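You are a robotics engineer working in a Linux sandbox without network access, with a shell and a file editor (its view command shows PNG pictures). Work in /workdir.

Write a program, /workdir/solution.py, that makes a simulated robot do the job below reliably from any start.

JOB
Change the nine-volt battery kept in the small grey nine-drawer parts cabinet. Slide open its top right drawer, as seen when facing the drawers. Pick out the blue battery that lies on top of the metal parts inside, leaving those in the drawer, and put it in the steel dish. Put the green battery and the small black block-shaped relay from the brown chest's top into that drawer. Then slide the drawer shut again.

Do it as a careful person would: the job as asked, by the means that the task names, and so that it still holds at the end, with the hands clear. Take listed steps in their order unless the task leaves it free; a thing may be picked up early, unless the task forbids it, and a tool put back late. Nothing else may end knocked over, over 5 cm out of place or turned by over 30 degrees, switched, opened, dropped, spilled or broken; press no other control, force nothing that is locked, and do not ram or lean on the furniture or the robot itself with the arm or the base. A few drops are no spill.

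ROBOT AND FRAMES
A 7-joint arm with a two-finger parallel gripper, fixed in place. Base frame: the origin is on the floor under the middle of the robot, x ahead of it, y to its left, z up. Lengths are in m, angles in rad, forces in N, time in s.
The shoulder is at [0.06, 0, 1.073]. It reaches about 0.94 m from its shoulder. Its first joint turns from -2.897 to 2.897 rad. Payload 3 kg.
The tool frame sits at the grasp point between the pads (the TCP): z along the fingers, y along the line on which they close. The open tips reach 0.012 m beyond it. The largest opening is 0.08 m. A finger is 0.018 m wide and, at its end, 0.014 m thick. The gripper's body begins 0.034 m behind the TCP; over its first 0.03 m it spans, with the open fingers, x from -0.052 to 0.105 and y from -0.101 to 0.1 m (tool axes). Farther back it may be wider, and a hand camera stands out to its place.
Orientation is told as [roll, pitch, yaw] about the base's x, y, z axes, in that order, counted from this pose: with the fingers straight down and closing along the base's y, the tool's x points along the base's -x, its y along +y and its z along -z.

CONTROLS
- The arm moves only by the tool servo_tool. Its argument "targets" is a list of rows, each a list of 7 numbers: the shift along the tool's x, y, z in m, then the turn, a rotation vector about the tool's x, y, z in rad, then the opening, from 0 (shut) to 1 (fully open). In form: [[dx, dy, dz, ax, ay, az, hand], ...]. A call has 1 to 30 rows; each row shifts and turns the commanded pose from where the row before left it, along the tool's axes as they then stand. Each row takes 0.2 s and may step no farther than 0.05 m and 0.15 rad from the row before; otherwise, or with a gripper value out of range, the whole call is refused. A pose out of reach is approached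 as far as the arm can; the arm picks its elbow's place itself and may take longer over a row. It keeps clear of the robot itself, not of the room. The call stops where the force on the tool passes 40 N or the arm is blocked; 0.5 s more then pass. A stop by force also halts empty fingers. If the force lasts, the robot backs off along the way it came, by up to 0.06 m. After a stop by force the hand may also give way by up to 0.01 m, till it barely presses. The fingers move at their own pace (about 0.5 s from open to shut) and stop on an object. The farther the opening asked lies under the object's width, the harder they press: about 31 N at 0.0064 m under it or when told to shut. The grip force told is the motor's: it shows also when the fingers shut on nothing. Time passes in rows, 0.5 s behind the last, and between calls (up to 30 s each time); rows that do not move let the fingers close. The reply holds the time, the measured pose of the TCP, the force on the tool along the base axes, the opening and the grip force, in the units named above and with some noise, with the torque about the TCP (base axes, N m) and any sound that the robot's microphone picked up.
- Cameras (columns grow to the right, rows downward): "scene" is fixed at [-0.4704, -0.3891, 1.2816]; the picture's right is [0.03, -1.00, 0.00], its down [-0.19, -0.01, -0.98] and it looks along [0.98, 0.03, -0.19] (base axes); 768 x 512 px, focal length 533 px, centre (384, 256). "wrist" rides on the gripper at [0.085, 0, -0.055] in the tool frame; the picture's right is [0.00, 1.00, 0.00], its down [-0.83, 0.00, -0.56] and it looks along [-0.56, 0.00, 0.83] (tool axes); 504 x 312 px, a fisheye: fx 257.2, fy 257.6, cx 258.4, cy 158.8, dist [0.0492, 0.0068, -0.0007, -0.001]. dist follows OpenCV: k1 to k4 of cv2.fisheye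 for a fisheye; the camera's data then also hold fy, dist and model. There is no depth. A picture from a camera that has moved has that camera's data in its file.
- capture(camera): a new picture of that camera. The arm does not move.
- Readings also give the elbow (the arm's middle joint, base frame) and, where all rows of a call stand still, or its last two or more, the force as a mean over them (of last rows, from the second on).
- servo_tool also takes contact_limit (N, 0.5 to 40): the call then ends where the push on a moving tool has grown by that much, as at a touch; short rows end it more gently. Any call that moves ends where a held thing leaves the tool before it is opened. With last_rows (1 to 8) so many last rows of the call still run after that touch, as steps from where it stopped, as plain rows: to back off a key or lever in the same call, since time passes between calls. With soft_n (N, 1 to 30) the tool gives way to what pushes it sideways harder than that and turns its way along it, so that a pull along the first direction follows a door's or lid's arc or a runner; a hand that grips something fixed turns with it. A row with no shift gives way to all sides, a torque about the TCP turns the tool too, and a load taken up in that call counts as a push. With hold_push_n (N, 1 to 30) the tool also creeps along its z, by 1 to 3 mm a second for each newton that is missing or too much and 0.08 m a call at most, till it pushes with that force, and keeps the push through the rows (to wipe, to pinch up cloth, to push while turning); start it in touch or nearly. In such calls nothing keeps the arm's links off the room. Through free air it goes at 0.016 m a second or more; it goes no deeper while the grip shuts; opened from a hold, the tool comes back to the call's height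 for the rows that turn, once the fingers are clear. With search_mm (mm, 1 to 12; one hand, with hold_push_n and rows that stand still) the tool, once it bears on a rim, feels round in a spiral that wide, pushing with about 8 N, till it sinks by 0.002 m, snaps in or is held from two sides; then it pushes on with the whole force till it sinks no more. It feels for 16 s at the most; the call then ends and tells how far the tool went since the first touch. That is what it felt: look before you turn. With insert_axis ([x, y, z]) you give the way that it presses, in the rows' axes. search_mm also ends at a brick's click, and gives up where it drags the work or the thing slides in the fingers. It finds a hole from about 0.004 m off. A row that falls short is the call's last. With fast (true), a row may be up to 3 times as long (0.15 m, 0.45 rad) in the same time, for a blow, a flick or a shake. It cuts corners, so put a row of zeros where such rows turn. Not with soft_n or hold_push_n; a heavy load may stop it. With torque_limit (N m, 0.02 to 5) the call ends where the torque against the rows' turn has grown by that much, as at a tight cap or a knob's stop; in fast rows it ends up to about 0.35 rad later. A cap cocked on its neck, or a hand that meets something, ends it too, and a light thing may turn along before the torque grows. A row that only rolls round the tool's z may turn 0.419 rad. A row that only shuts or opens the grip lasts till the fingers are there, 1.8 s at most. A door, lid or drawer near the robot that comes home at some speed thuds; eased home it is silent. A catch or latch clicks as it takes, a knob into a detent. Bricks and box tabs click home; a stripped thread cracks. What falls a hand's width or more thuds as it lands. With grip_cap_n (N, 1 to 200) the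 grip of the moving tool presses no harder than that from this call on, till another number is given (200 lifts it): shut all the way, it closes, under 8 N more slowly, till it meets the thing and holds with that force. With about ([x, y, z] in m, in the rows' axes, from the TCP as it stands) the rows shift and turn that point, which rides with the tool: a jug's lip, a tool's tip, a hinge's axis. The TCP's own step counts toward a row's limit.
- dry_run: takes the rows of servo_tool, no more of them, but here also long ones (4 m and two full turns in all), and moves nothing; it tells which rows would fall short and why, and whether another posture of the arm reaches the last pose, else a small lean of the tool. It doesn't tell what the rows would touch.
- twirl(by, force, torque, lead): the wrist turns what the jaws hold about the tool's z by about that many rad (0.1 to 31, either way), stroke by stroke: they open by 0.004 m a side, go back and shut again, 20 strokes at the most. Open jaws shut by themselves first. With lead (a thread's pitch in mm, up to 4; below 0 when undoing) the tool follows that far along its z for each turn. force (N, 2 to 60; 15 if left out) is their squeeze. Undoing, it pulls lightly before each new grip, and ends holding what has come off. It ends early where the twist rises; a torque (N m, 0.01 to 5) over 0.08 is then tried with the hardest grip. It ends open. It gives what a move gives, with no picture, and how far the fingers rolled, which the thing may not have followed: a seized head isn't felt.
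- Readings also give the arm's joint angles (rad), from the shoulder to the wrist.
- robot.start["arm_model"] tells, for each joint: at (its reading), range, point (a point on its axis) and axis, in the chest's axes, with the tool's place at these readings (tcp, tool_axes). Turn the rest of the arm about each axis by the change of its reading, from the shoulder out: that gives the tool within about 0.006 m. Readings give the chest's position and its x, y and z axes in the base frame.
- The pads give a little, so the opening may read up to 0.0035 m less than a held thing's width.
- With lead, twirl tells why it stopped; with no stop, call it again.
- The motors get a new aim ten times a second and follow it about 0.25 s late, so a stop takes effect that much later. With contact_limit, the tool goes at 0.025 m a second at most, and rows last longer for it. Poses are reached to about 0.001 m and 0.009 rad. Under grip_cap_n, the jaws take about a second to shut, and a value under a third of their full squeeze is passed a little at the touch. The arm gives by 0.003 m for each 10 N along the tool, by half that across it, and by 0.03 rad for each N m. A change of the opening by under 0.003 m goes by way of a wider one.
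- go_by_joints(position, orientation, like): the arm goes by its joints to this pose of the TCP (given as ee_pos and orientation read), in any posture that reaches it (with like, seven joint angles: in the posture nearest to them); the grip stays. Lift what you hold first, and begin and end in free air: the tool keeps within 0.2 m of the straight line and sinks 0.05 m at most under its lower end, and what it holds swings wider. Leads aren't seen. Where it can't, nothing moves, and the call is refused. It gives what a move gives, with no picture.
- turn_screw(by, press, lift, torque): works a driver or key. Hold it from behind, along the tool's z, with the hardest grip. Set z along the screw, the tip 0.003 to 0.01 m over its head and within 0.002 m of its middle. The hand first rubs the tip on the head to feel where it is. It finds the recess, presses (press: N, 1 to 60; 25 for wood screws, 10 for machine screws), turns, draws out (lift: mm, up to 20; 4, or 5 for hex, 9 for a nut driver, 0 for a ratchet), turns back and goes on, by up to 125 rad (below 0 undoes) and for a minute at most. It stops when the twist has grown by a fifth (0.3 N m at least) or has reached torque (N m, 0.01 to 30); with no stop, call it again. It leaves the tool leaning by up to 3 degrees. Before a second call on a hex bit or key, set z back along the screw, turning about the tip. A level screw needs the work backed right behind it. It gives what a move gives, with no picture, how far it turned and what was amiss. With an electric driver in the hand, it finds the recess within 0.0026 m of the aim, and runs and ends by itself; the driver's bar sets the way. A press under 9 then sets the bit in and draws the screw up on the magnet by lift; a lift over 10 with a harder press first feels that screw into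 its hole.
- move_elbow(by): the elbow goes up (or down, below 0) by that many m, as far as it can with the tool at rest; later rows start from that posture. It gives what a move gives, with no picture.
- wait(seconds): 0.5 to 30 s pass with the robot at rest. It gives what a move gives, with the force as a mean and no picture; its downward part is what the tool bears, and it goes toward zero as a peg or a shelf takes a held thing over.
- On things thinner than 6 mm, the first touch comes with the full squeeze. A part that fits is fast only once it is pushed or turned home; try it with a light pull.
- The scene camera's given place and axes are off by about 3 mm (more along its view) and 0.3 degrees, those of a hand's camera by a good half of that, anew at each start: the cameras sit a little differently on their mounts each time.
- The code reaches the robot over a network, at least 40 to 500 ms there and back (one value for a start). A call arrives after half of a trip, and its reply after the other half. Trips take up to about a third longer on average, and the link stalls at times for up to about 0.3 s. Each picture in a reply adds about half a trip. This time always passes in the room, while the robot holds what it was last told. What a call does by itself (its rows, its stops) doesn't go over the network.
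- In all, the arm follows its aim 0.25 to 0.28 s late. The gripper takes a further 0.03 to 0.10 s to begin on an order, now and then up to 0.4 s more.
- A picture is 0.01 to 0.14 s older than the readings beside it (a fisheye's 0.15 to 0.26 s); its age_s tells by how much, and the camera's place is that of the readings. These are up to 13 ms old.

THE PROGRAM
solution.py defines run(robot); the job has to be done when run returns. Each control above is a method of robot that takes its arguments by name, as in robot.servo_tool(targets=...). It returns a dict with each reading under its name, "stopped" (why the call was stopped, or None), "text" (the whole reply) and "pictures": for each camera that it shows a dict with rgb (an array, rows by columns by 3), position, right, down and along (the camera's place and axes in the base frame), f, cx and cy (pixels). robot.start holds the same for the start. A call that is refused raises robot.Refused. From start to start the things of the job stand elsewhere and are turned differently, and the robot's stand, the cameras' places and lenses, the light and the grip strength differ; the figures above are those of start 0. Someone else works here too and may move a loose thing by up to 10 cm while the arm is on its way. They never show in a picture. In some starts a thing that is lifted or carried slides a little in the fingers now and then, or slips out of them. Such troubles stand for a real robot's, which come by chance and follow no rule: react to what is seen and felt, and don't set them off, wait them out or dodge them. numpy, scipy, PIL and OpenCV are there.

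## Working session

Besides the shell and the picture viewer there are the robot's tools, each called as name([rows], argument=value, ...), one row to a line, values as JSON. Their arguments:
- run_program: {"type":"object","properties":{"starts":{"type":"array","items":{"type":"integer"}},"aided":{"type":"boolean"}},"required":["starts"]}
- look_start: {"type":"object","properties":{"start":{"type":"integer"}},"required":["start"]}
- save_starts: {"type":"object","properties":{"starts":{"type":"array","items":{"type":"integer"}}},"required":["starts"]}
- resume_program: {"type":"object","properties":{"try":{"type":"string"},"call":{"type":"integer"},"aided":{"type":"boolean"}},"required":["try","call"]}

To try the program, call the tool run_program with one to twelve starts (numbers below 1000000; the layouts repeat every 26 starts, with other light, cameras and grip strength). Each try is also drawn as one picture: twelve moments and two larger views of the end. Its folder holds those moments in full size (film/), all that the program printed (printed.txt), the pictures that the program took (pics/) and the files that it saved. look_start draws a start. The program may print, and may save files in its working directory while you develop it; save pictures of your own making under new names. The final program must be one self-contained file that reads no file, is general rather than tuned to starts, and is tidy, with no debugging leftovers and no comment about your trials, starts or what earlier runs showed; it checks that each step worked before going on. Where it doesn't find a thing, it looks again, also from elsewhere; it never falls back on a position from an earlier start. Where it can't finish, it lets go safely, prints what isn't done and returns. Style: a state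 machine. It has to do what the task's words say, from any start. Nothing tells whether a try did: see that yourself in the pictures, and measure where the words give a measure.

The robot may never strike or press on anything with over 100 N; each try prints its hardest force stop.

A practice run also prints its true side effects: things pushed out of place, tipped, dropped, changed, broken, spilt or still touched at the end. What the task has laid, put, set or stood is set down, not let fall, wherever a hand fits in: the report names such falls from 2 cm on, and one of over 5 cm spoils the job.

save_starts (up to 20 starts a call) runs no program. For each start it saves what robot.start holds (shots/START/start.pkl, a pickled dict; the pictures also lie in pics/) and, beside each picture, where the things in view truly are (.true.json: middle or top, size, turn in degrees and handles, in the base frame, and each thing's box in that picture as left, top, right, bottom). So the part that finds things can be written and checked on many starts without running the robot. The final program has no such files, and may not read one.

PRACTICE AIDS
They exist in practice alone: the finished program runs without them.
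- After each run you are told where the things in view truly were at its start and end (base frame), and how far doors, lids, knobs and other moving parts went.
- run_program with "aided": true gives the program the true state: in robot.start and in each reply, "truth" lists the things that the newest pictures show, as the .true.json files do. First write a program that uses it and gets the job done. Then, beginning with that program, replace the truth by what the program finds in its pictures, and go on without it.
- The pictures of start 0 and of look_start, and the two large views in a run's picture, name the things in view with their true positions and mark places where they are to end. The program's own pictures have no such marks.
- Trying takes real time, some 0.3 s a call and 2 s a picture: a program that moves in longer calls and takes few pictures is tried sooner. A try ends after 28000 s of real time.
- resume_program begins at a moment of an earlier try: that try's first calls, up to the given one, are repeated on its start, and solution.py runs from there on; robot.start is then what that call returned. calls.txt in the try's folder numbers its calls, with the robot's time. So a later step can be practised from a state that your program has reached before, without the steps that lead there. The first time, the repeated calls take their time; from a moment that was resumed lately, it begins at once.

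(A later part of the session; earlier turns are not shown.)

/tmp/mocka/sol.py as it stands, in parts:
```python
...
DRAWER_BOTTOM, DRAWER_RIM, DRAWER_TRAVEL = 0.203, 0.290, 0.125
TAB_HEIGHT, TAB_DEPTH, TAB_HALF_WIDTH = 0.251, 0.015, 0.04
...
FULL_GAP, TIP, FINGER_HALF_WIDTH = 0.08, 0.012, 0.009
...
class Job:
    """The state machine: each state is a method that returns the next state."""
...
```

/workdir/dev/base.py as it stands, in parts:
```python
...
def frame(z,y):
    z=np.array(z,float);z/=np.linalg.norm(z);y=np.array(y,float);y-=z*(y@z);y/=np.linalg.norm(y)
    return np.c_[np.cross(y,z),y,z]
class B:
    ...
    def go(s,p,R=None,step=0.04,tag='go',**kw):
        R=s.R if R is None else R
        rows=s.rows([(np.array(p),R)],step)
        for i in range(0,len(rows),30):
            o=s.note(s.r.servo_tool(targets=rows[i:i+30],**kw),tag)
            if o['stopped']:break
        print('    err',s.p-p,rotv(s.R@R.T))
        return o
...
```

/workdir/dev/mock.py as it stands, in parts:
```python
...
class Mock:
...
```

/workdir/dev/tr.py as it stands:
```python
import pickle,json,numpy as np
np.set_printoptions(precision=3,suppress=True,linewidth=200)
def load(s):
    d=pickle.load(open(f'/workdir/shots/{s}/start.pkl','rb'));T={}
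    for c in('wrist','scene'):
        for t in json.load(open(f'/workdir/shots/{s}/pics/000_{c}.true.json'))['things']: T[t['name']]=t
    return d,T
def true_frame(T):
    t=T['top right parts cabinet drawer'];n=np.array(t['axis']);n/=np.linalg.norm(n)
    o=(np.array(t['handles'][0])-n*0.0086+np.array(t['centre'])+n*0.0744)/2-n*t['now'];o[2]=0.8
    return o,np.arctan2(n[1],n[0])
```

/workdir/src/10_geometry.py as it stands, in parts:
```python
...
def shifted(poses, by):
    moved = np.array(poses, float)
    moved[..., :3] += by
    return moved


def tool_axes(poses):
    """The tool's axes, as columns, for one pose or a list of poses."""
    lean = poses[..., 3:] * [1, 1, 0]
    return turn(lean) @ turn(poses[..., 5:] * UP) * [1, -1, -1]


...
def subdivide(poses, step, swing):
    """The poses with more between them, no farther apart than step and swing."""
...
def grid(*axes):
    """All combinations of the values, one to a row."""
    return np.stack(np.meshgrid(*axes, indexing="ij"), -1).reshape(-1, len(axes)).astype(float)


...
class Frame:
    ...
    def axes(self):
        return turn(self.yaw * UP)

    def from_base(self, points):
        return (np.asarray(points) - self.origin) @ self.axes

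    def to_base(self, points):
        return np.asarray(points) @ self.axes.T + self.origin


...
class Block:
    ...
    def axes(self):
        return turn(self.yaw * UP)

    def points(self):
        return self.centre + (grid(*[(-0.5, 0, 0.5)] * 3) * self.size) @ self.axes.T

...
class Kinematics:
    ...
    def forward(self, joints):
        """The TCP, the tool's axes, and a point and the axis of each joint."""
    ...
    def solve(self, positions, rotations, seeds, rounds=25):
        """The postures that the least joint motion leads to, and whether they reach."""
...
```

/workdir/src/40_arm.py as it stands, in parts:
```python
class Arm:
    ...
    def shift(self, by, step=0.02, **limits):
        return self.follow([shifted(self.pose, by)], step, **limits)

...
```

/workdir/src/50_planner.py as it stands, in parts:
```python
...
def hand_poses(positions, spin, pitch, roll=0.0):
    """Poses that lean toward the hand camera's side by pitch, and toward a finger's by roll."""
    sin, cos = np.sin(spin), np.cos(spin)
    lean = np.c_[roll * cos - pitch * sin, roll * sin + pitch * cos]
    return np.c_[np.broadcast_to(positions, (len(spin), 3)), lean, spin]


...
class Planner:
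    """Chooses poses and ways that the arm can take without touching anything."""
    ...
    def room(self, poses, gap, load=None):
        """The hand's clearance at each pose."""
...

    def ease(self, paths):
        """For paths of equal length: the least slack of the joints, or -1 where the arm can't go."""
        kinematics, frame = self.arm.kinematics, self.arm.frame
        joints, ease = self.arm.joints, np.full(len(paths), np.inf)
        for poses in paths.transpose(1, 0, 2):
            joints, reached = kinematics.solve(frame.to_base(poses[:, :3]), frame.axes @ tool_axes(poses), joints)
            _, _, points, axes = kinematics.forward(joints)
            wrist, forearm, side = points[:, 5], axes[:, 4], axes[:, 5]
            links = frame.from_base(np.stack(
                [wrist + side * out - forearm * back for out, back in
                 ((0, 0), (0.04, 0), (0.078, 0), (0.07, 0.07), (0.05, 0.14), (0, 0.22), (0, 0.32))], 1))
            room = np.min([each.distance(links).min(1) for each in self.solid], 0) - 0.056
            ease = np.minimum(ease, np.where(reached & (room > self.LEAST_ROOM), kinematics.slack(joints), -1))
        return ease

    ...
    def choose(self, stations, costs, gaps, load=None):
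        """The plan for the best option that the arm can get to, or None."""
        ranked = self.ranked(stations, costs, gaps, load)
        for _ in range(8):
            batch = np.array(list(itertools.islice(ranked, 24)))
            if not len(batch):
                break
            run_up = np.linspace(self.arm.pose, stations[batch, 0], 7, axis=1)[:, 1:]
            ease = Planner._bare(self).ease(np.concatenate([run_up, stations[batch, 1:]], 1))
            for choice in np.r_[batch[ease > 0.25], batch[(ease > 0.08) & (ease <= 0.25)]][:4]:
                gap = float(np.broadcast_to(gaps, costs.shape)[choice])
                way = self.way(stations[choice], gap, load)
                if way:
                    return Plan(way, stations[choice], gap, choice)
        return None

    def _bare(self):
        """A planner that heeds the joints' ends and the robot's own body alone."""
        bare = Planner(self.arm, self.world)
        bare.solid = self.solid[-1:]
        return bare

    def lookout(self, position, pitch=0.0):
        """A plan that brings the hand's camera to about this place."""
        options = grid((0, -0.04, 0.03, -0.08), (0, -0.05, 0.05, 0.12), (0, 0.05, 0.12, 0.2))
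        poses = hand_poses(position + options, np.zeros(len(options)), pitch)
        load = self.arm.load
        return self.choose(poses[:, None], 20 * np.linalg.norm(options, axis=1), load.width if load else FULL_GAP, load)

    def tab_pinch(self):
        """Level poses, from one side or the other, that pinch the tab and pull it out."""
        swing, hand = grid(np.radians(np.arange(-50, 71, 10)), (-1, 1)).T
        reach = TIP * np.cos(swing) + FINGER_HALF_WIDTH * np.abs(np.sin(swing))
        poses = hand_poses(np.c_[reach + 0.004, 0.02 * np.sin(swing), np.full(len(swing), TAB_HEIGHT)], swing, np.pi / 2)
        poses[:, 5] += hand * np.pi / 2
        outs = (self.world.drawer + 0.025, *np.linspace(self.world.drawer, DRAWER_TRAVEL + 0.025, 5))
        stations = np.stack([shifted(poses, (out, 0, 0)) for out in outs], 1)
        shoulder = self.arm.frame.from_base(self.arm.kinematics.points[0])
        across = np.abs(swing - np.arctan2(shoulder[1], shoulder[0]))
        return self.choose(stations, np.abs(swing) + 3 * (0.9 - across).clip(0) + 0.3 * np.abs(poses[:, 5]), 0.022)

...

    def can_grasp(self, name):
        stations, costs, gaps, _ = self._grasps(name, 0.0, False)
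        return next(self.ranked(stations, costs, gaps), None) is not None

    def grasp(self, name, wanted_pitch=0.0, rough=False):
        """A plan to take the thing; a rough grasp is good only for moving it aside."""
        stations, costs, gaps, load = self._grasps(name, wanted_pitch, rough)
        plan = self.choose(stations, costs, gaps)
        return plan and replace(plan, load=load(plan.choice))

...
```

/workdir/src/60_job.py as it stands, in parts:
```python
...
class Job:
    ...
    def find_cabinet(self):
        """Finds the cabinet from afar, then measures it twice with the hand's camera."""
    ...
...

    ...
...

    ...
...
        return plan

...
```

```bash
            if frame:
                break
            arm.follow([arm.pose + pose((0, 0, 0.02), spin=spin)])
            frame = self.eyes.search_cabinet(arm.picture("scene")) or self.eyes.search_cabinet(arm.picture("wrist"))
        if not frame:
            raise Stuck("the cabinet isn't to be seen")
        arm.frame = frame
        pictures = []
        for position, pitch in (((0.20, -0.12, 0.42), 0.3), ((0.12, -0.05, 0.27), 0.5)):
            self.travel(self.planner().lookout(position, pitch), "look at the cabinet")
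            pictures.append(arm.picture("wrist"))
            frame = self.eyes.measure_cabinet(pictures)
            if not frame:
                raise Stuck("the cabinet isn't where it seemed to be")
            arm.frame = frame
        return self.survey

    def survey(self):
        """Looks over the chest's top while the drawer hides nothing."""
        for lookout in self.LOOKOUTS[1::-1]:
            self.look_from(lookout)
        for name in (DISH, GREEN, RELAY):
            self.search(name)
        return self.choose_step

    def choose_step(self):
        world, self.moving_aside = self.world, False
        undone = self.undone()
        if not undone:
            return self.shut_drawer
        if world.drawer < DRAWER_TRAVEL - 0.015:
            for name in undone:
                covered = name in world.things and not world.in_drawer(name) and name not in self.put_aside \
                    and not Planner(self.arm, replace(world, drawer=DRAWER_TRAVEL + 0.006), name).can_grasp(name)
                if covered:
                    self.name, self.moving_aside = name, True
                    return self.pick
            return self.open_drawer
        self.name = undone[0]
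        return self.pick

    def open_drawer(self):
        """Feels for the drawer's front, pinches the tab and pulls it to its stop."""
        arm, world = self.arm, self.world
        plan = self.travel(self.planner().tab_pinch(), "reach the drawer's tab")
        if arm.feel(shifted(plan.stations[1], (-0.012, 0, 0)), 3):
            arm.shift((0.0015, 0, 0))
        arm.grip(0)
        if 0.001 < arm.gap < 0.007:
            start = arm.pose[0]
            arm.shift((DRAWER_TRAVEL - world.drawer - 0.002, 0, 0), 0.005, contact_limit=12)
            if arm.gap > 0.001:
                world.drawer += arm.pose[0] - start
        arm.grip(plan.gap)
        arm.shift((0.025, 0, 0))
        self.look_into_drawer()
        self.opened |= world.drawer > DRAWER_TRAVEL - 0.015
        return self.choose_step

    def pick(self):
        """Closes in on the thing, looking again after each move, and takes it."""
        arm, world, name = self.arm, self.world, self.name
        self.search(name)
        if name == BLUE:
            self.search(DISH)
        pitch = self.planner(name).dish_pitch(name) if name == BLUE and not self.moving_aside else 0.0
        for looks in range(5):
            plan = self.planner(name).grasp(name, pitch, self.moving_aside)
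            if not plan:
                return self.make_room
            if looks and self.near(plan):
                break
            self.travel(plan, f"reach the {name}")
            self.eyes.look()
            if name not in world.things:
                return self.pick
        self.travel(plan, f"reach the {name}")
        hover, grasp = plan.stations[[0, -1]]
        if arm.feel(grasp, 3) and np.linalg.norm(arm.pose[:3] - grasp[:3]) > 0.004:
            return self.back_off(hover)
        arm.grip(0)
        slack = 0.03 if self.moving_aside else 0.005
        if arm.gap < 0.008 or abs(arm.gap - plan.load.width) > slack:
            arm.grip(plan.gap)
            return self.back_off(hover)
        arm.load = replace(plan.load, size=np.array([plan.load.size[0], arm.gap, plan.load.size[2]]))
        del world.things[name]
        arm.follow([hover], 0.015)
        return self.place if self.still_held() else self.choose_step

    def place(self):
        """Carries the thing to its place, lowers it till it bears, and lets go."""
        arm, world, load = self.arm, self.world, self.arm.load
        to_dish = self.name == BLUE and not self.moving_aside
        for looks in range(5):
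            if to_dish:
                self.search(DISH)
            planner = self.planner()
            plan = (planner.into_dish if to_dish else planner.aside if self.moving_aside else planner.into_drawer)(load)
            there = looks and plan and self.near(plan)
            self.travel(plan, f"put the {self.name} down")
            if not self.still_held():
                return self.choose_step
            if there:
                break
            self.eyes.look()
        self.set_down(plan)
        if self.moving_aside:
            self.put_aside.append(self.name)
        self.eyes.look()
        self.search(self.name)
        return self.choose_step

    def make_room(self):
        """For a thing that the hand can't take as it lies: move it aside, if need be with the drawer in."""
        if not self.moving_aside:
            self.moving_aside = True
        elif self.world.drawer > 0.01 and not self.world.in_drawer(self.name):
            self.push_drawer()
        else:
            raise Stuck(f"the hand has no room to take the {self.name}")
        return self.pick

    def shut_drawer(self):
        self.push_drawer()
        return self.finish if self.world.drawer < 0.003 else self.shut_drawer

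    def finish(self):
        self.look_from(self.LOOKOUTS[0])
        return self.choose_step if self.undone() else None

    def give_up(self):
        """Sets down what the hand holds and moves clear."""
        if self.still_held():
            self.set_down(self.travel(self.planner().aside(self.arm.load), "put down what it holds"))
        self.travel(self.planner().lookout(*self.LOOKOUTS[4]), "move clear")

    # Steps that the states share

    def planner(self, but=None):
        return Planner(self.arm, self.world, but)

    def undone(self):
        done = {BLUE: self.world.in_dish(BLUE), GREEN: self.world.in_drawer(GREEN), RELAY: self.world.in_drawer(RELAY)}
        return [name for name in done if not done[name]]

    def near(self, plan):
        apart = np.abs(plan.stations[0] - self.arm.pose)
        return apart[:3].max() < 0.015 and apart[3:].max() < 0.3

    def travel(self, plan, purpose):
        if not plan:
            raise Stuck(f"the arm has no way to {purpose}")
        if not self.arm.load:
            self.arm.opening = plan.gap
        self.arm.follow(plan.way, 0.025 if self.arm.load else 0.035)
        return plan

    def still_held(self):
        if self.arm.load and self.arm.gap < 0.008:
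            self.arm.load = None
        return self.arm.load is not None

    def back_off(self, hover):
        self.arm.follow([hover], 0.015)
        self.eyes.look()
        return self.pick

    def look_from(self, lookout):
        plan = self.planner().lookout(*lookout)
        if plan:
            self.travel(plan, "look round")
            self.eyes.look()

    def look_into_drawer(self):
        self.look_from(((0.085, 0, 0.335), 0.0))

    def search(self, name):
        """Looks from one place after another till the thing is in view."""
        for lookout in [None, *self.LOOKOUTS]:
            if self.world.dish if name == DISH else name in self.world.things:
                return
            self.look_from(lookout) if lookout else self.look_into_drawer()
        raise Stuck(f"the {name} isn't to be seen")

    def set_down(self, plan):
        arm = self.arm
        hover, low = plan.stations[[0, -1]]
        arm.feel(shifted(low, -0.012 * UP), 2.5)
        if arm.pose[2] < low[2] - 0.003:
            arm.follow([low], 0.005)
        arm.grip(plan.gap)
        arm.load = None
        arm.follow([hover], 0.01)

    def push_drawer(self):
        arm, world = self.arm, self.world
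        plan = self.travel(self.planner().drawer_push(), "reach the drawer's front")
        home = shifted(plan.stations[0], (-world.drawer - 0.02, 0, 0))
        arm.follow([shifted(home, (-0.006, 0, 0))], 0.004, contact_limit=9)
        world.drawer = max(0.0, arm.pose[0] - home[0])
        arm.shift((0.03, 0, 0.005))

    def report(self):
        goals = {BLUE: "dish", GREEN: "drawer", RELAY: "drawer"}
        left = [f"the {name} isn't in the {goals[name]}" for name in self.undone()]
        if self.world.drawer >= 0.003:
            left.append("the drawer isn't shut")
        print("Not done: " + "; ".join(left) + "." if left else "Done.")


def run(robot):
    Job(robot).run()
E
cat > dev/truth_eyes.py <<'E'

NAMES={'blue nine-volt battery':BLUE,'green nine-volt battery':GREEN,'black relay':RELAY}
class Eyes:
    def __init__(s,arm,world):
        s.arm,s.world=arm,world
        t={t['name']:t for t in arm.robot.start['truth']}['top right parts cabinet drawer'];n=np.array(t['axis']);n/=np.linalg.norm(n)
        o=(np.array(t['handles'][0])-n*0.0086+np.array(t['centre'])+n*0.0744)/2-n*t['now'];o[2]=0.8
        s.F=Frame(o,np.arctan2(n[1],n[0]));s.cl={}
    def search_cabinet(s,p): return s.F
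    def measure_cabinet(s,p): return s.F
    def look(s):
        o=s.arm.robot.capture(camera='wrist');w=s.world
        for t in o['truth']:
            n=t['name']
            if 'yaw' not in t or 'centre' not in t: continue
            b=Block(s.F.from_base(t['centre']),np.array(t['size']),np.radians(t['yaw'])-s.F.yaw)
            if n in NAMES and not(s.arm.load and s.arm.load.name==NAMES[n]): w.things[NAMES[n]]=b
            elif n=='steel dish': w.dish=Dish(b.centre*[1,1,0])
            elif 'board' in n or 'screwdriver' in n: s.cl[n]=b;w.clutter=list(s.cl.values())
E
cat > dev/logger.py <<'E'


import pickle as _pk, time as _tm, traceback as _tb
np.set_printoptions(precision=4,suppress=True,linewidth=200)
_LOG=open('log.txt','w');_REC=[]
def _log(*a): print(*a,file=_LOG,flush=True)
class _Spy:
    def __init__(s,r): s.r=r;s.start=r.start;s.Refused=r.Refused;s.n=0;s.job=None
    def __getattr__(s,k):
        def f(**kw):
            o=getattr(s.r,k)(**kw);s.n+=1;a=s.job.arm
            if k=='capture':
                import copy
                w=s.job.world
                _REC.append(dict(n=s.n,cam=kw['camera'],pic=o['pictures'][kw['camera']],truth=o.get('truth'),reading={x:y for x,y in a.reading.items() if x not in('pictures','truth')},
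                    load=a.load and vars(a.load).copy(),drawer=w.drawer,frame=vars(a.frame).copy(),things={n:vars(t).copy() for n,t in w.things.items()},dish=w.dish and w.dish.centre.copy(),clutter=[vars(t).copy() for t in w.clutter]))
                _log(f'  {s.n} capture {kw["camera"]} #{len(_REC)-1}')
            elif 'ee_pos' in o:
                old=a.reading;a.reading=o;p=a.pose;a.reading=old
                ex=[l for l in o['text'].split('\n') if l.split(':')[0] not in('clock','ee_pos','orientation','wrist_force','torque','finger_gap','gripper_force','joint angles','elbow','chest position','chest axes') and not l.startswith('joints allow')]
                _log(f'  {s.n} t{o["clock"]} {len(kw.get("targets",[]))}r',*[f'{x[:7]}={y}' for x,y in kw.items() if x!='targets'],p[:3],p[3:].round(2),'F',o['wrist_force'],'gap',o['finger_gap'],'q',np.round(o['joint angles'],1),' | '.join(ex)[:110])
            return o
        return f
def _wrap(cls,name,after=None):
    f=getattr(cls,name)
    def g(self,*a,**k):
        if not after: _log('==',name,getattr(self,'name',''),'aside' if getattr(self,'moving_aside',0) else '','drawer %.4f'%self.world.drawer)
        r=f(self,*a,**k)
        if after: after(self,r)
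        return r
    g.__name__=name;setattr(cls,name,g)
for _n in('find_cabinet','measure_cabinet','survey','open_drawer','pick','place','make_room','check','recover','shut_drawer','finish','give_up'):
    if hasattr(Job,_n): _wrap(Job,_n)
def _seen(e,r):
    w=e.world;_log('     seen',*[f'{n[:5]}{t.centre.round(3)}{np.degrees(t.yaw):.0f}/h{t.size[2]*1e3:.0f}' for n,t in w.things.items()],'dish',w.dish and w.dish.centre[:2].round(3),'clutter',[c.centre[:2].round(2).tolist() for c in w.clutter],'dr %.4f'%w.drawer)
_wrap(Eyes,'look',_seen)
for _n in('search_cabinet','measure_cabinet'): _wrap(Eyes,_n,lambda e,r:_log('     frame',r and (r.origin,round(float(np.degrees(r.yaw)),2))))
def run(robot):
    spy=_Spy(robot);job=Job(spy);spy.job=job;t=_tm.process_time()
    try: job.run()
    except Exception: _log(_tb.format_exc());raise
    finally:
        _log('cpu %.1f'%(_tm.process_time()-t),'undone',job.undone(),job.world.drawer);_pk.dump(_REC,open('rec.pkl','wb'))
    return job
E
cat > dev/build.sh <<'E'
#!/bin/bash
cd /workdir
case $1 in
truth) cat src/10*.py src/20*.py dev/truth_eyes.py src/[4-9]*.py dev/logger.py > ${2:-solution.py};;
log) cat src/*.py dev/logger.py > ${2:-solution.py};;
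final) cat src/*.py > ${2:-solution.py};;
esac
E
chmod +x dev/build.sh
cat > dev/mock.py <<'E'
"""kinematic mock of the robot for planner tests"""
import sys,os,time,io,contextlib
os.environ['OMP_NUM_THREADS']=os.environ['OPENBLAS_NUM_THREADS']='1'
from tr import *
tag=sys.argv[3] if len(sys.argv)>3 else 'a'
os.makedirs('/tmp/mock'+tag,exist_ok=True);os.system(f'/workdir/dev/build.sh truth /tmp/mock{tag}/sol.py');os.chdir('/tmp/mock'+tag);sys.path.insert(0,'.')
import sol;from sol import *
class Mock:
    class Refused(Exception):pass
    def __init__(s,n):
        d,T=load(n%26);s.start=d;s.K=Kinematics(d);s.F=Frame(*true_frame(T));s.q=s.K.rest.copy();s.gap=.08;s.dr=0;s.held=None;s.t=0;s.sl=9;s.el=9;s.notes=[]
        s.T={k:T[k] for k in['top right parts cabinet drawer','steel dish',*NAMES]}
        if n>=26:
            rng=np.random.default_rng(n);P=[]
            for k,r in(('steel dish',.046),('green nine-volt battery',.028),('black relay',.017),('board',.05)):
                while 1:
                    p=rng.uniform([r+.002,-.35],[.26,.07])
                    if all(np.linalg.norm(p-a)>r+b+.01 for a,b in P):break
                P.append((p,r));s.T.setdefault(k,dict(name=k,size=[.09,.05,.016]));s.T[k]['centre']=s.F.to_base([*p,s.T[k]['size'][2]/2]);s.T[k]['yaw']=rng.uniform(-180,180)
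            s.notes.append(str([a.round(2).tolist() for a,b in P[:3]]))
        d['truth']=list(s.T.values())
    def capture(s,camera): return dict(pictures={camera:None},truth=list(s.T.values()))
    def servo_tool(s,targets,contact_limit=None,**kw):
        p,R,_,_=s.K.forward(s.q[None]);p,R=p[0],R[0];stop=None
        for r in targets:
            assert np.linalg.norm(r[:3])<=.05 and np.linalg.norm(r[3:6])<=.15
            p0=p;p=p+R@r[:3];R=R@turn(r[3:6]);s.t+=.2
            c=s.F.from_base(p);A=s.F.axes.T@R;tip=c[0]-abs(A[0,2])*TIP-abs(A[0,0])*.009;old=s.dr
            if s.held=='tab': s.dr+=c[0]-s.F.from_base(p0)[0]
            elif contact_limit and not s.held and s.gap<.023 and abs(c[1])<.05 and .24<c[2]<.285 and s.dr-.006<tip<s.dr:
                s.dr=max(0,tip)
                if tip<0: p=p-s.F.axes[:,0]*tip;stop='touch'
            for k in NAMES:
                if s.F.from_base(s.T[k]['centre'])[2]>.2 and s.held!=k: s.T[k]['centre']=s.T[k]['centre']+s.F.axes[:,0]*(s.dr-old)
            if s.held in NAMES:
                t=s.T[s.held];t['centre']=p+R@s.rel;x=R@s.relx;t['yaw']=np.degrees(np.arctan2(x[1],x[0]));c=s.F.from_base(t['centre'])
                fl=METAL_TOP if c[2]>.2 else .004 if np.linalg.norm((t['centre']-s.T['steel dish']['centre'])[:2])<.04 else 0
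                if contact_limit and p[2]<p0[2]-.001 and c[2]-t['size'][2]/2<fl: stop='touch';dz=fl-c[2]+t['size'][2]/2;p=p+dz*UP;t['centre']+=dz*UP
            q,ok=s.K.solve(p[None],R[None],s.q);s.q=q[0];s.sl=min(s.sl,s.K.slack(s.q));s.el=min(s.el,s.K.forward(q)[2][0,3,2])
            if not ok[0]: stop='short';s.notes.append('SHORT')
            g=r[6]*.08
            if g==0 and s.gap>0 and not s.held:
                s.gap=0;P=pose_of(c,A)
                if abs(c[2]-TAB_HEIGHT)<.004 and abs(tip-s.dr)<.006: s.held='tab';s.gap=.003;s.notes.append('tab%.0f/%.0f'%(np.degrees(np.arctan2(-P[3],P[4])),np.degrees(P[5])))
                for k in NAMES:
                    t=s.T[k]
                    if np.linalg.norm(t['centre']-p)<.022:
                        s.held=k;s.rel=(t['centre']-p)@R;x=turn(np.radians(t['yaw'])*UP)[:,0]@R;s.relx=x;s.gap=t['size'][0 if abs(x[1])>.71 else 1]
                        s.notes.append('%s(l%.0f s%.0f w%.0f)'%(k[:3],np.degrees(np.linalg.norm(P[3:5])),np.degrees(P[5]),s.gap*1e3))
            elif g>0:
                if s.held and s.held[:4]=='blue': P=pose_of(c,A);s.notes.append('>(l%.0f s%.0f z%.0f)'%(np.degrees(np.linalg.norm(P[3:5])),np.degrees(P[5]),1e3*c[2]-12.5))
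                s.gap=g;s.held=None
            if stop:break
        p,R,_,_=s.K.forward(s.q[None])
        return {'stopped':stop,'text':str(stop or ''),'clock':round(s.t,1),'ee_pos':p[0],'orientation':Rotation.from_matrix(R[0]*[-1,1,-1]).as_euler('xyz'),'wrist_force':[0,0,0],'finger_gap':s.gap,'joint angles':s.q}
for n in range(int(sys.argv[1]),int(sys.argv[2])):
    m=Mock(n);t=time.time();b=io.StringIO();sol._log('START',n)
    with contextlib.redirect_stdout(b): sol.run(m)
    print(n,b.getvalue().replace('\n',' ')[:75],'t%.0f cpu%.0f sl%.2f el%.2f'%(m.t,time.time()-t,m.sl,m.el),*m.notes,flush=True)
E
cd dev; (python3 mock.py 0 13 a > /tmp/a.txt 2>&1 & python3 mock.py 13 26 b > /tmp/b.txt 2>&1; wait); cat /tmp/a.txt /tmp/b.txt
```

```text
0 Done.  t104 cpu4 sl0.33 el1.27 tab30/-60 blu(l0 s0 w26) >(l0 s-15 z8) gre(l28 s-26 w26) bla(l0 s-91 w14)
1 Done.  t94 cpu3 sl0.40 el1.28 tab-30/60 blu(l0 s-0 w26) >(l0 s-0 z8) gre(l0 s-24 w48) bla(l28 s20 w14)
2 Stopped: the arm has no way to reach the drawer's tab. Not done: the blue b t27 cpu1 sl0.32 el1.27 bla(l28 s31 w14)
3 Done.  t145 cpu20 sl0.42 el1.28 tab30/-60 blu(l0 s-0 w26) >(l10 s-0 z8) gre(l0 s67 w26) bla(l0 s53 w14) tab30/-60 bla(l0 s-0 w14)
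4 Done.  t97 cpu3 sl0.35 el1.13 tab40/-50 blu(l0 s0 w26) >(l0 s0 z8) gre(l0 s4 w48) bla(l13 s77 w14)
5 Done.  t121 cpu4 sl0.36 el1.19 gre(l20 s-15 w48) tab-40/50 blu(l0 s-0 w26) >(l0 s-15 z8) gre(l0 s90 w26) bla(l0 s114 w14)
6 Done.  t161 cpu23 sl0.26 el1.17 bla(l0 s2 w14) tab50/-40 blu(l0 s-0 w26) >(l0 s-0 z8) gre(l0 s-20 w48) tab-40/50 gre(l0 s90 w26) bla(l10 s-0 w14)
7 Done.  t106 cpu4 sl0.21 el1.25 tab30/-60 blu(l20 s0 w26) >(l30 s0 z16) gre(l0 s103 w26) bla(l10 s90 w14)
8 Stopped: the arm has no way to reach the drawer's tab. Not done: the blue b t24 cpu3 sl0.25 el1.33 bla(l22 s39 w14)
9 Done.  t107 cpu3 sl0.32 el1.26 tab40/-50 blu(l0 s0 w26) >(l0 s-45 z8) gre(l0 s130 w26) bla(l0 s69 w14)
10 Done.  t102 cpu3 sl0.35 el1.24 tab-40/50 blu(l10 s0 w26) >(l10 s0 z8) gre(l0 s133 w26) bla(l0 s48 w14)
11 Done.  t93 cpu4 sl0.33 el1.28 tab-40/50 blu(l0 s-0 w26) >(l0 s0 z8) gre(l29 s-8 w48) bla(l28 s-23 w14)
12 Done.  t114 cpu4 sl0.31 el1.11 bla(l20 s9 w14) tab-40/50 blu(l0 s-0 w26) >(l0 s-30 z8) gre(l10 s-36 w26) bla(l0 s0 w14)
13 Done.  t100 cpu5 sl0.35 el1.29 tab50/-40 blu(l0 s0 w26) >(l29 s-30 z18) gre(l0 s56 w26) bla(l10 s-94 w14)
14 Done.  t93 cpu3 sl0.11 el1.32 tab-40/50 blu(l0 s-0 w26) >(l0 s-0 z8) gre(l0 s-9 w26) bla(l8 s-13 w14)
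15 Done.  t97 cpu3 sl0.29 el1.28 tab50/-40 blu(l10 s-0 w26) >(l20 s0 z12) gre(l0 s56 w26) bla(l0 s39 w14)
16 Done.  t98 cpu3 sl0.44 el1.30 tab40/-50 blu(l0 s0 w26) >(l0 s0 z8) gre(l0 s-19 w26) bla(l28 s-39 w14)
17 Done.  t143 cpu15 sl0.13 el1.32 tab-30/60 blu(l0 s-0 w26) >(l0 s-0 z8) gre(l13 s-36 w26) tab-30/60 gre(l10 s-11 w26) bla(l0 s-11 w28)
18 Done.  t96 cpu3 sl0.49 el1.28 tab40/-50 blu(l10 s0 w26) >(l10 s0 z8) gre(l0 s25 w26) bla(l28 s14 w14)
19 Done.  t100 cpu3 sl0.51 el1.19 tab-40/50 blu(l0 s0 w26) >(l0 s0 z8) gre(l13 s-60 w26) bla(l0 s85 w14)
20 Done.  t103 cpu3 sl0.55 el1.26 tab50/-40 blu(l0 s0 w26) >(l0 s0 z8) gre(l10 s137 w48) bla(l0 s4 w28)
21 Done.  t110 cpu4 sl0.39 el1.24 gre(l10 s4 w26) tab50/-40 blu(l10 s0 w26) >(l20 s0 z12) gre(l0 s0 w26) bla(l20 s-1 w14)
22 Done.  t98 cpu3 sl0.35 el1.28 tab50/-40 blu(l0 s0 w26) >(l0 s0 z8) gre(l0 s120 w26) bla(l28 s-30 w28)
23 Done.  t96 cpu3 sl0.44 el1.16 tab50/-40 blu(l0 s0 w26) >(l0 s-30 z8) gre(l22 s23 w48) bla(l0 s-42 w28)
24 Done.  t112 cpu3 sl0.35 el1.29 bla(l0 s18 w14) tab40/-50 blu(l8 s0 w26) >(l0 s0 z4) gre(l10 s21 w26) bla(l0 s0 w14)
25 Done.  t99 cpu4 sl0.41 el1.23 tab-40/50 blu(l28 s0 w26) >(l28 s-30 z12) gre(l0 s62 w26) bla(l13 s-15 w28)
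```

```bash
cd /workdir; python3 - <<'E'
import re
def sub(f,a,b):
    s=open(f).read();assert s.count(a)==1,(f,a,s.count(a));open(f,'w').write(s.replace(a,b))
f='src/50_planner.py'
sub(f,'''    def ease(self, paths):
        """For paths of equal length: the least slack of the joints, or -1 where the arm can't go."""''','''    def ease(self, paths, run_up=0):
        """For paths of equal length: the least slack of the joints, or -1 where the arm can't go.

        The first poses, as many as run_up, only lead the joints there and may pass through things.
        """''')
sub(f,"for poses in paths.transpose(1, 0, 2):","for number, poses in enumerate(paths.transpose(1, 0, 2)):")
sub(f,"            _, _, points, axes = kinematics.forward(joints)\n","            if number < run_up:\n                continue\n            _, _, points, axes = kinematics.forward(joints)\n")
sub(f,"ease = Planner._bare(self).ease(np.concatenate([run_up, stations[batch, 1:]], 1))","ease = self.ease(np.concatenate([run_up, stations[batch]], 1), run_up.shape[1])")
sub(f,"7, axis=1)[:, 1:]","7, axis=1)[:, 1:-1]")
sub(f,"for _ in range(8):\n            batch","for _ in range(20):\n            batch")
s=open(f).read();a=s.index("    def _bare(self)");b=s.index("    def lookout(");open(f,'w').write(s[:a]+s[b:])
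f='src/60_job.py'
sub(f,'''        plan = self.travel(self.planner().tab_pinch()''','''        self.travel(self.planner().lookout((world.drawer + 0.09, 0, DRAWER_RIM), 0.3), "come before the drawer")
        plan = self.travel(self.planner().tab_pinch()''')
E
cat > dev/ed.py <<'E'
def sub(f,a,b):
    f='/workdir/'+f
    s=open(f).read();assert s.count(a)==1,(f,a,s.count(a));open(f,'w').write(s.replace(a,b))
def between(f,a,b,new):
    f='/workdir/'+f
    s=open(f).read();i=s.index(a);j=s.index(b,i);open(f,'w').write(s[:i]+new+s[j:])
E
cd dev; (python3 mock.py 0 13 a > /tmp/a.txt 2>&1 & python3 mock.py 13 26 b > /tmp/b.txt 2>&1; wait); cat /tmp/a.txt /tmp/b.txt | grep -E "Stop|tab.*tab|SHORT|Err|^(2|8|3|6|17) "
```

```text
2 Done.  t124 cpu4 sl0.25 el1.10 bla(l28 s31 w14) tab40/-50 blu(l0 s0 w26) >(l0 s0 z8) gre(l10 s-59 w26) bla(l0 s90 w28)
3 Done.  t107 cpu4 sl0.42 el1.20 tab30/-60 blu(l0 s0 w26) >(l10 s0 z8) gre(l0 s67 w26) bla(l28 s53 w14)
6 Done.  t123 cpu5 sl0.36 el1.23 bla(l0 s2 w14) tab50/-40 blu(l0 s0 w26) >(l0 s0 z8) gre(l20 s70 w26) bla(l10 s-0 w14)
8 Stopped: the arm has no way to reach the drawer's tab. Not done: the blue b t25 cpu3 sl0.25 el1.33 bla(l22 s39 w14)
17 Done.  t144 cpu6 sl0.11 el1.33 tab-30/60 blu(l0 s-0 w26) >(l0 s-0 z8) gre(l13 s-36 w26) tab-30/60 gre(l10 s-11 w26) bla(l0 s-11 w28)
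```

```bash
cd /workdir/dev; cat > t3.py <<'E'
import sys;sys.argv=['',0,0,'a']
exec(open('mock.py').read())
for n in (8,17):
    m=Mock(n);j=Job(m);j.find_cabinet();j.survey();a=j.arm
    j.travel(j.planner().lookout((0.09, 0, DRAWER_RIM), 0.3),'')
    P=j.planner()
    def ch(st,c,g):
        for s in st:
            if abs(s[0,5])>1.6: continue
            path=subdivide([a.pose,*s],.04,.15);q=a.joints;Q=[]
            for p in path: q,ok=a.kinematics.solve(a.frame.to_base(p[None,:3]),a.frame.axes@tool_axes(p[None]),q);Q.append(q[0])
            Q=np.array(Q)
            print('%.0f %.0f'%(np.degrees(np.arctan2(-s[0,3],s[0,4])),np.degrees(s[0,5])),'room %.4f'%P.room(s,g).min(),'ease %.2f'%P.ease(path[None])[0],np.minimum(Q-a.kinematics.low,a.kinematics.high-Q).min(0).round(2),Q[-1].round(2))
    P.choose=ch;P.tab_pinch()
E
python3 t3.py; grep -A200 'START 17' /tmp/mockb/log.txt | grep == | head -20 | tr '\n' ';'
```

```text
-50 40 room -0.0013 ease 0.22 [2.1  0.9  1.27 0.22 1.7  1.13 1.25] [ 0.38 -0.83  1.31  2.82 -0.97  1.01  0.76]
-40 50 room 0.0083 ease 0.08 [2.1  0.51 1.38 0.08 1.77 0.86 1.22] [ 0.4  -1.14  1.32  2.95 -0.91  0.63  0.69]
-30 60 room 0.0082 ease -1.00 [2.1  0.08 1.39 0.   2.01 0.39 1.41] [ 0.39 -1.42  1.36  3.04 -0.85  0.24  0.64]
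-20 70 room 0.0080 ease -1.00 [2.1  0.   1.28 0.   2.22 0.06 1.55] [ 0.38 -1.65  1.46  3.04 -0.64 -0.14  0.53]
-10 80 room 0.0057 ease -1.00 [2.1  0.06 1.15 0.   2.44 0.   1.92] [ 0.4  -1.6   1.71  3.04  0.01 -0.43  0.13]
-0 -90 room -0.0385 ease -1.00 [2.1  1.   0.96 0.   2.26 0.   0.  ] [-0.22 -0.67  1.84  3.04  0.6  -0.58  2.08]
-0 90 room -0.0385 ease -1.00 [2.08 0.   1.13 0.   2.58 0.   1.87] [-0.06 -1.73  1.73  3.04  0.02 -0.58  0.21]
10 -80 room -0.0366 ease -1.00 [1.47 1.18 2.56 0.   2.44 0.   0.47] [ 1.39 -0.05 -0.09  3.04  0.29 -0.58  1.6 ]
20 -70 room -0.0261 ease -1.00 [0.33 0.   1.07 0.   2.26 0.   1.27] [ 2.28 -1.73 -1.79  3.04 -0.1  -0.58 -0.24]
30 -60 room -0.0079 ease -1.00 [0.42 0.03 1.13 0.   2.03 0.   1.76] [ 2.03 -1.7  -1.73  3.04 -0.02 -0.58 -0.19]
40 -50 room 0.0083 ease -1.00 [0.53 0.   1.26 0.   1.63 0.   1.92] [ 1.63 -1.73 -1.53  3.04  0.57 -0.38 -0.53]
50 -40 room 0.0083 ease -1.00 [0.94 0.81 1.59 0.   0.94 0.81 1.92] [ 1.4  -0.91 -0.91  3.04  1.73  0.68 -1.13]
60 -30 room 0.0061 ease 0.04 [1.32 1.05 1.89 0.04 1.06 1.03 1.92] [ 1.25 -0.68 -0.84  3.    1.51  1.02 -0.99]
70 -20 room 0.0017 ease 0.14 [1.57 1.22 2.06 0.14 1.19 1.17 1.92] [ 1.16 -0.47 -0.78  2.89  1.39  1.31 -0.95]
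-50 40 room -0.0013 ease 0.54 [1.46 1.35 2.39 0.54 1.32 1.32 1.09] [ 1.4   0.02  0.47  2.5  -1.26  1.8   0.98]
-40 50 room 0.0083 ease 0.41 [1.52 1.35 2.33 0.41 1.18 1.31 1.09] [ 1.33 -0.1   0.53  2.63 -1.37  1.65  0.98]
-30 60 room 0.0082 ease 0.29 [1.52 1.35 2.28 0.29 1.02 1.22 1.05] [ 1.26 -0.23  0.58  2.75 -1.5   1.47  0.98]
-20 70 room 0.0080 ease -1.00 [1.52 1.34 2.25 0.18 0.83 1.1  0.97] [ 1.19 -0.37  0.61  2.85 -1.66  1.27  1.02]
-10 80 room 0.0075 ease -1.00 [1.52 1.23 2.25 0.1  0.6  0.94 0.84] [ 1.11 -0.5   0.61  2.94 -1.88  1.07  1.1 ]
-0 -90 room 0.0070 ease -1.00 [1.52 0.79 0.9  0.   1.86 0.   0.  ] [ 0.03 -0.93  1.92  3.04  0.93 -0.58  2.08]
-0 90 room 0.0070 ease -1.00 [1.52 1.14 2.28 0.05 0.33 0.76 0.63] [ 1.05 -0.59  0.58  2.99 -2.16  0.91  1.25]
10 -80 room 0.0075 ease -1.00 [1.52 0.97 0.91 0.   2.05 0.   0.  ] [-0.08 -0.72  1.88  3.04  0.64 -0.58  2.08]
20 -70 room -0.0239 ease -1.00 [1.52 1.31 1.67 0.   2.36 0.   0.47] [ 0.64  0.02  1.01  3.04  0.46 -0.58  1.61]
30 -60 room -0.0078 ease -1.00 [1.41 1.31 2.45 0.   2.47 0.   0.48] [ 0.85  0.01  0.29  3.04 -0.15 -0.58  1.55]
40 -50 room 0.0083 ease -1.00 [0.17 0.   1.16 0.   2.62 0.   1.34] [ 2.54 -1.73 -1.7   3.04 -0.03 -0.58 -0.2 ]
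50 -40 room 0.0083 ease -1.00 [0.27 0.11 1.17 0.   2.53 0.   1.45] [ 2.36 -1.62 -1.7   3.04 -0.07 -0.58 -0.07]
60 -30 room 0.0061 ease -1.00 [0.36 0.   1.3  0.   2.3  0.21 1.46] [ 2.17 -1.72 -1.54  3.04  0.44 -0.37 -0.44]
70 -20 room 0.0017 ease 0.03 [0.39 0.21 1.36 0.03 1.94 0.61 1.46] [ 2.11 -1.52 -1.39  3.01  0.93  0.04 -0.74]
== find_cabinet None  drawer 0.0000;== survey None  drawer 0.0000;== open_drawer None  drawer 0.0000;== pick blue battery  drawer 0.1230;== place blue battery  drawer 0.1230;== pick green battery  drawer 0.1230;== make_room green battery  drawer 0.1230;== pick green battery aside drawer 0.1230;== make_room green battery aside drawer 0.1230;== pick green battery aside drawer 0.0000;== place green battery aside drawer 0.0000;== open_drawer green battery  drawer 0.0000;== pick green battery  drawer 0.1230;== place green battery  drawer 0.1230;== pick relay  drawer 0.1230;== place relay  drawer 0.1230;== shut_drawer relay  drawer 0.1230;== finish relay  drawer 0.0000;== find_cabinet None  drawer 0.0000;== survey None  drawer 0.0000;
```

```bash
cd /workdir/dev; python3 - <<'E'
from ed import *
f='src/50_planner.py'
between(f,"        swing, hand = grid(np.radians(np.arange(-50","        shoulder = self.arm.frame.from_base(self.arm.kinematics.points[0])\n        across",'''        swing, hand = grid(np.radians(np.arange(-50, 71, 5)), (-1, 1)).T
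        reach = TIP * np.cos(swing) + FINGER_HALF_WIDTH * np.abs(np.sin(swing))
        poses = hand_poses(np.c_[reach + 0.004, 0.024 * swing, np.full(len(swing), TAB_HEIGHT)], swing, np.pi / 2)
        poses[:, 5] += hand * np.pi / 2
        outs = (self.world.drawer + 0.025, *np.linspace(self.world.drawer, DRAWER_TRAVEL + 0.018, 5))
        stations = np.stack([shifted(poses, (out, 0, 0)) for out in outs], 1)
''')
between(f,"    def can_grasp(","    def grasp(","")
f='src/60_job.py'
sub(f,".can_grasp(name)",".grasp(name)")
sub(f,"arm.shift((0.025, 0, 0))","arm.shift((0.022, 0, 0))")
E
(python3 mock.py 8 9 a > /tmp/a.txt 2>&1 & python3 mock.py 17 18 b > /tmp/b.txt 2>&1; wait); cat /tmp/a.txt /tmp/b.txt; ./build.sh truth
```

```text
8 Stopped: the arm has no way to reach the drawer's front. Not done: the draw t111 cpu11 sl0.16 el1.25 bla(l22 s39 w14) tab-40/50 blu(l0 s0 w26) >(l10 s-15 z8) gre(l46 s129 w48) bla(l0 s23 w14)
17 Done.  t111 cpu4 sl0.12 el1.33 gre(l13 s-36 w26) tab-35/55 blu(l0 s-0 w26) >(l0 s0 z8) gre(l10 s-11 w26) bla(l0 s-11 w28)
```

run_program(starts=[8,7,2], aided=true)

```text
start 8: the program ran to its end; ended at 177 s after 75 calls; force stops 0; side effects: none; picture: runs/005_start8/film.png
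truly, at the start (base frame, m): top right parts cabinet drawer middle [0.413, 0.485, 1.032], slid to 0.0 (shut 0.0, open 0.125); blue nine-volt battery middle [0.409, 0.48, 1.067], turned -135.0 degrees; steel dish middle [0.071, 0.688, 0.82], turned -73.0 degrees; green nine-volt battery middle [0.23, 0.444, 0.808], turned 94.0 degrees; black relay middle [0.205, 0.496, 0.808], turned -74.0 degrees; aluminium power unit middle [0.423, 0.494, 1.047], turned -45.0 degrees; finned heat sink middle [0.423, 0.494, 1.021], turned -135.0 degrees; top middle parts cabinet drawer middle [0.322, 0.576, 1.032], slid to 0.0 (shut 0.0, open 0.125)
truly, at the end (base frame, m): top right parts cabinet drawer middle [0.327, 0.398, 1.032], slid to 0.1224 (shut 0.0, open 0.125); blue nine-volt battery middle [0.072, 0.688, 0.812], turned -165.0 degrees; steel dish middle [0.071, 0.688, 0.82], turned -73.0 degrees; green nine-volt battery middle [0.306, 0.376, 1.067], turned -38.0 degrees; top right parts cabinet drawer inside top [0.328, 0.399, 1.006], turned -45.0 degrees; black relay middle [0.339, 0.4, 1.066], turned -135.0 degrees; aluminium power unit middle [0.336, 0.407, 1.047], turned -45.0 degrees; finned heat sink middle [0.336, 0.407, 1.021], turned -135.0 degrees; top middle parts cabinet drawer middle [0.322, 0.576, 1.032], slid to 0.0 (shut 0.0, open 0.125); top left parts cabinet drawer middle [0.23, 0.668, 1.032], slid to 0.0 (shut 0.0, open 0.125); blue electrolytic capacitor middle [0.231, 0.669, 1.019], turned -105.0 degrees; middle middle parts cabinet drawer middle [0.322, 0.576, 0.935], slid to 0.0 (shut 0.0, open 0.125); middle right parts cabinet drawer middle [0.413, 0.485, 0.935], slid to 0.0 (shut 0.0, open 0.125); green ring choke middle [0.323, 0.577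, 0.915], turned -115.0 degrees; middle left parts cabinet drawer middle [0.23, 0.668, 0.935], slid to 0.0 (shut 0.0, open 0.125)
truly, parts that move: top right parts cabinet drawer slides from 0 (shut) to 125 (open) mm: 0 at the start, 0 to 122.8 on the way, 122.4 at the end; top middle parts cabinet drawer slides from 0 (shut) to 125 (open) mm: 0 at the start, 0 to 0 on the way, 0 at the end; top left parts cabinet drawer slides from 0 (shut) to 125 (open) mm: 0 at the start, 0 to 0 on the way, 0 at the end; middle middle parts cabinet drawer slides from 0 (shut) to 125 (open) mm: 0 at the start, 0 to 0 on the way, 0 at the end; middle right parts cabinet drawer slides from 0 (shut) to 125 (open) mm: 0 at the start, 0 to 0 on the way, 0 at the end; middle left parts cabinet drawer slides from 0 (shut) to 125 (open) mm: 0 at the start, 0 to 0 on the way, 0 at the end; bottom right parts cabinet drawer slides from 0 (shut) to 125 (open) mm: 0 at the start, 0 to 0 on the way, 0 at the end; bottom middle parts cabinet drawer slides from 0 (shut) to 125 (open) mm: 0 at the start, 0 to 0 on the way, 0 at the end
Stopped: the arm has no way to reach the drawer's front.
Not done: the drawer isn't shut.

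start 7: the program ran to its end; ended at 162 s after 65 calls; force stops 0; side effects: none; picture: runs/005_start7/film.png
truly, at the start (base frame, m): top right parts cabinet drawer middle [0.343, -0.767, 1.032], slid to 0.0 (shut 0.0, open 0.125); blue nine-volt battery middle [0.325, -0.759, 1.067], turned 135.0 degrees; steel dish middle [0.266, -0.605, 0.82], turned 57.0 degrees; green nine-volt battery middle [0.378, -0.437, 0.808], turned -122.0 degrees; black relay middle [0.126, -0.549, 0.808], turned -135.0 degrees; top left parts cabinet drawer middle [0.526, -0.584, 1.032], slid to 0.0 (shut 0.0, open 0.125); blue electrolytic capacitor middle [0.527, -0.585, 1.019], turned 165.0 degrees
truly, at the end (base frame, m): top right parts cabinet drawer middle [0.343, -0.767, 1.032], slid to -0.0 (shut 0.0, open 0.125); blue nine-volt battery middle [0.262, -0.601, 0.812], turned 135.0 degrees; steel dish middle [0.263, -0.602, 0.82], turned 57.0 degrees; green nine-volt battery middle [0.359, -0.768, 1.067], turned 135.0 degrees; black relay middle [0.313, -0.746, 1.066], turned 135.0 degrees; small green circuit board middle [0.438, -0.354, 0.806], turned -150.0 degrees; middle left parts cabinet drawer middle [0.526, -0.584, 0.935], slid to 0.0 (shut 0.0, open 0.125); blue electrolytic capacitor middle [0.527, -0.585, 1.019], turned 165.0 degrees; middle middle parts cabinet drawer middle [0.435, -0.675, 0.935], slid to 0.0 (shut 0.0, open 0.125); top left parts cabinet drawer middle [0.526, -0.584, 1.032], slid to 0.0 (shut 0.0, open 0.125); top middle parts cabinet drawer middle [0.435, -0.675, 1.032], slid to 0.0 (shut 0.0, open 0.125); green ring choke middle [0.436, -0.676, 0.915], turned 155.0 degrees; bottom left parts cabinet drawer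 middle [0.526, -0.584, 0.838], slid to 0.0 (shut 0.0, open 0.125); bottom middle parts cabinet drawer middle [0.435, -0.675, 0.838], slid to 0.0 (shut 0.0, open 0.125); black electrolytic capacitor middle [0.527, -0.585, 0.827], turned 135.0 degrees; middle right parts cabinet drawer middle [0.343, -0.767, 0.935], slid to 0.0 (shut 0.0, open 0.125)
truly, parts that move: top right parts cabinet drawer slides from 0 (shut) to 125 (open) mm: 0 at the start, 0 to 123.7 on the way, -0 at the end; top left parts cabinet drawer slides from 0 (shut) to 125 (open) mm: 0 at the start, 0 to 0 on the way, 0 at the end; top middle parts cabinet drawer slides from 0 (shut) to 125 (open) mm: 0 at the start, 0 to 0 on the way, 0 at the end; middle middle parts cabinet drawer slides from 0 (shut) to 125 (open) mm: 0 at the start, 0 to 0 on the way, 0 at the end; middle right parts cabinet drawer slides from 0 (shut) to 125 (open) mm: 0 at the start, 0 to 0 on the way, 0 at the end; middle left parts cabinet drawer slides from 0 (shut) to 125 (open) mm: 0 at the start, 0 to 0 on the way, 0 at the end; bottom right parts cabinet drawer slides from 0 (shut) to 125 (open) mm: 0 at the start, 0 to 0 on the way, 0 at the end; bottom middle parts cabinet drawer slides from 0 (shut) to 125 (open) mm: 0 at the start, 0 to 0 on the way, 0 at the end
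Done.

start 2: the program ran to its end; ended at 185 s after 80 calls; force stops 0; side effects: none; picture: runs/005_start2/film.png
truly, at the start (base frame, m): top right parts cabinet drawer middle [0.835, -0.15, 1.032], slid to 0.0 (shut 0.0, open 0.125); blue nine-volt battery middle [0.816, -0.15, 1.067], turned 180.0 degrees; steel dish middle [0.544, 0.059, 0.82], turned -140.0 degrees; green nine-volt battery middle [0.547, -0.121, 0.808], turned 121.0 degrees; top right parts cabinet drawer inside top [0.836, -0.15, 1.006], turned -90.0 degrees; black relay middle [0.712, -0.154, 0.808], turned -149.0 degrees; top left parts cabinet drawer middle [0.835, 0.109, 1.032], slid to 0.0 (shut 0.0, open 0.125); blue electrolytic capacitor middle [0.837, 0.109, 1.019], turned -150.0 degrees
truly, at the end (base frame, m): top right parts cabinet drawer middle [0.835, -0.15, 1.032], slid to -0.0 (shut 0.0, open 0.125); blue nine-volt battery middle [0.544, 0.059, 0.812], turned -180.0 degrees; steel dish middle [0.544, 0.059, 0.82], turned -140.0 degrees; green nine-volt battery middle [0.846, -0.143, 1.067], turned -180.0 degrees; top right parts cabinet drawer inside top [0.836, -0.15, 1.006], turned -90.0 degrees; black relay middle [0.8, -0.158, 1.066], turned -180.0 degrees; small green circuit board middle [0.61, 0.21, 0.806], turned -105.0 degrees; middle left parts cabinet drawer middle [0.835, 0.109, 0.935], slid to 0.0 (shut 0.0, open 0.125); middle middle parts cabinet drawer middle [0.835, -0.02, 0.935], slid to 0.0 (shut 0.0, open 0.125); blue electrolytic capacitor middle [0.837, 0.109, 1.019], turned -150.0 degrees; top left parts cabinet drawer middle [0.835, 0.109, 1.032], slid to 0.0 (shut 0.0, open 0.125); top middle parts cabinet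 drawer middle [0.835, -0.02, 1.032], slid to 0.0 (shut 0.0, open 0.125); green ring choke middle [0.836, -0.02, 0.915], turned -160.0 degrees; bottom left parts cabinet drawer middle [0.835, 0.109, 0.838], slid to 0.0 (shut 0.0, open 0.125); bottom middle parts cabinet drawer middle [0.835, -0.02, 0.838], slid to 0.0 (shut 0.0, open 0.125); black electrolytic capacitor middle [0.837, 0.109, 0.827], turned 180.0 degrees
truly, parts that move: top right parts cabinet drawer slides from 0 (shut) to 125 (open) mm: 0 at the start, 0 to 124 on the way, -0 at the end; top left parts cabinet drawer slides from 0 (shut) to 125 (open) mm: 0 at the start, 0 to 0 on the way, 0 at the end; top middle parts cabinet drawer slides from 0 (shut) to 125 (open) mm: 0 at the start, 0 to 0 on the way, 0 at the end; middle middle parts cabinet drawer slides from 0 (shut) to 125 (open) mm: 0 at the start, 0 to 0 on the way, 0 at the end; middle right parts cabinet drawer slides from 0 (shut) to 125 (open) mm: 0 at the start, 0 to 0 on the way, 0 at the end; middle left parts cabinet drawer slides from 0 (shut) to 125 (open) mm: 0 at the start, 0 to 0 on the way, 0 at the end; bottom right parts cabinet drawer slides from 0 (shut) to 125 (open) mm: 0 at the start, 0 to 0 on the way, 0 at the end; bottom middle parts cabinet drawer slides from 0 (shut) to 125 (open) mm: 0 at the start, 0 to 0 on the way, 0 at the end
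Done.
```

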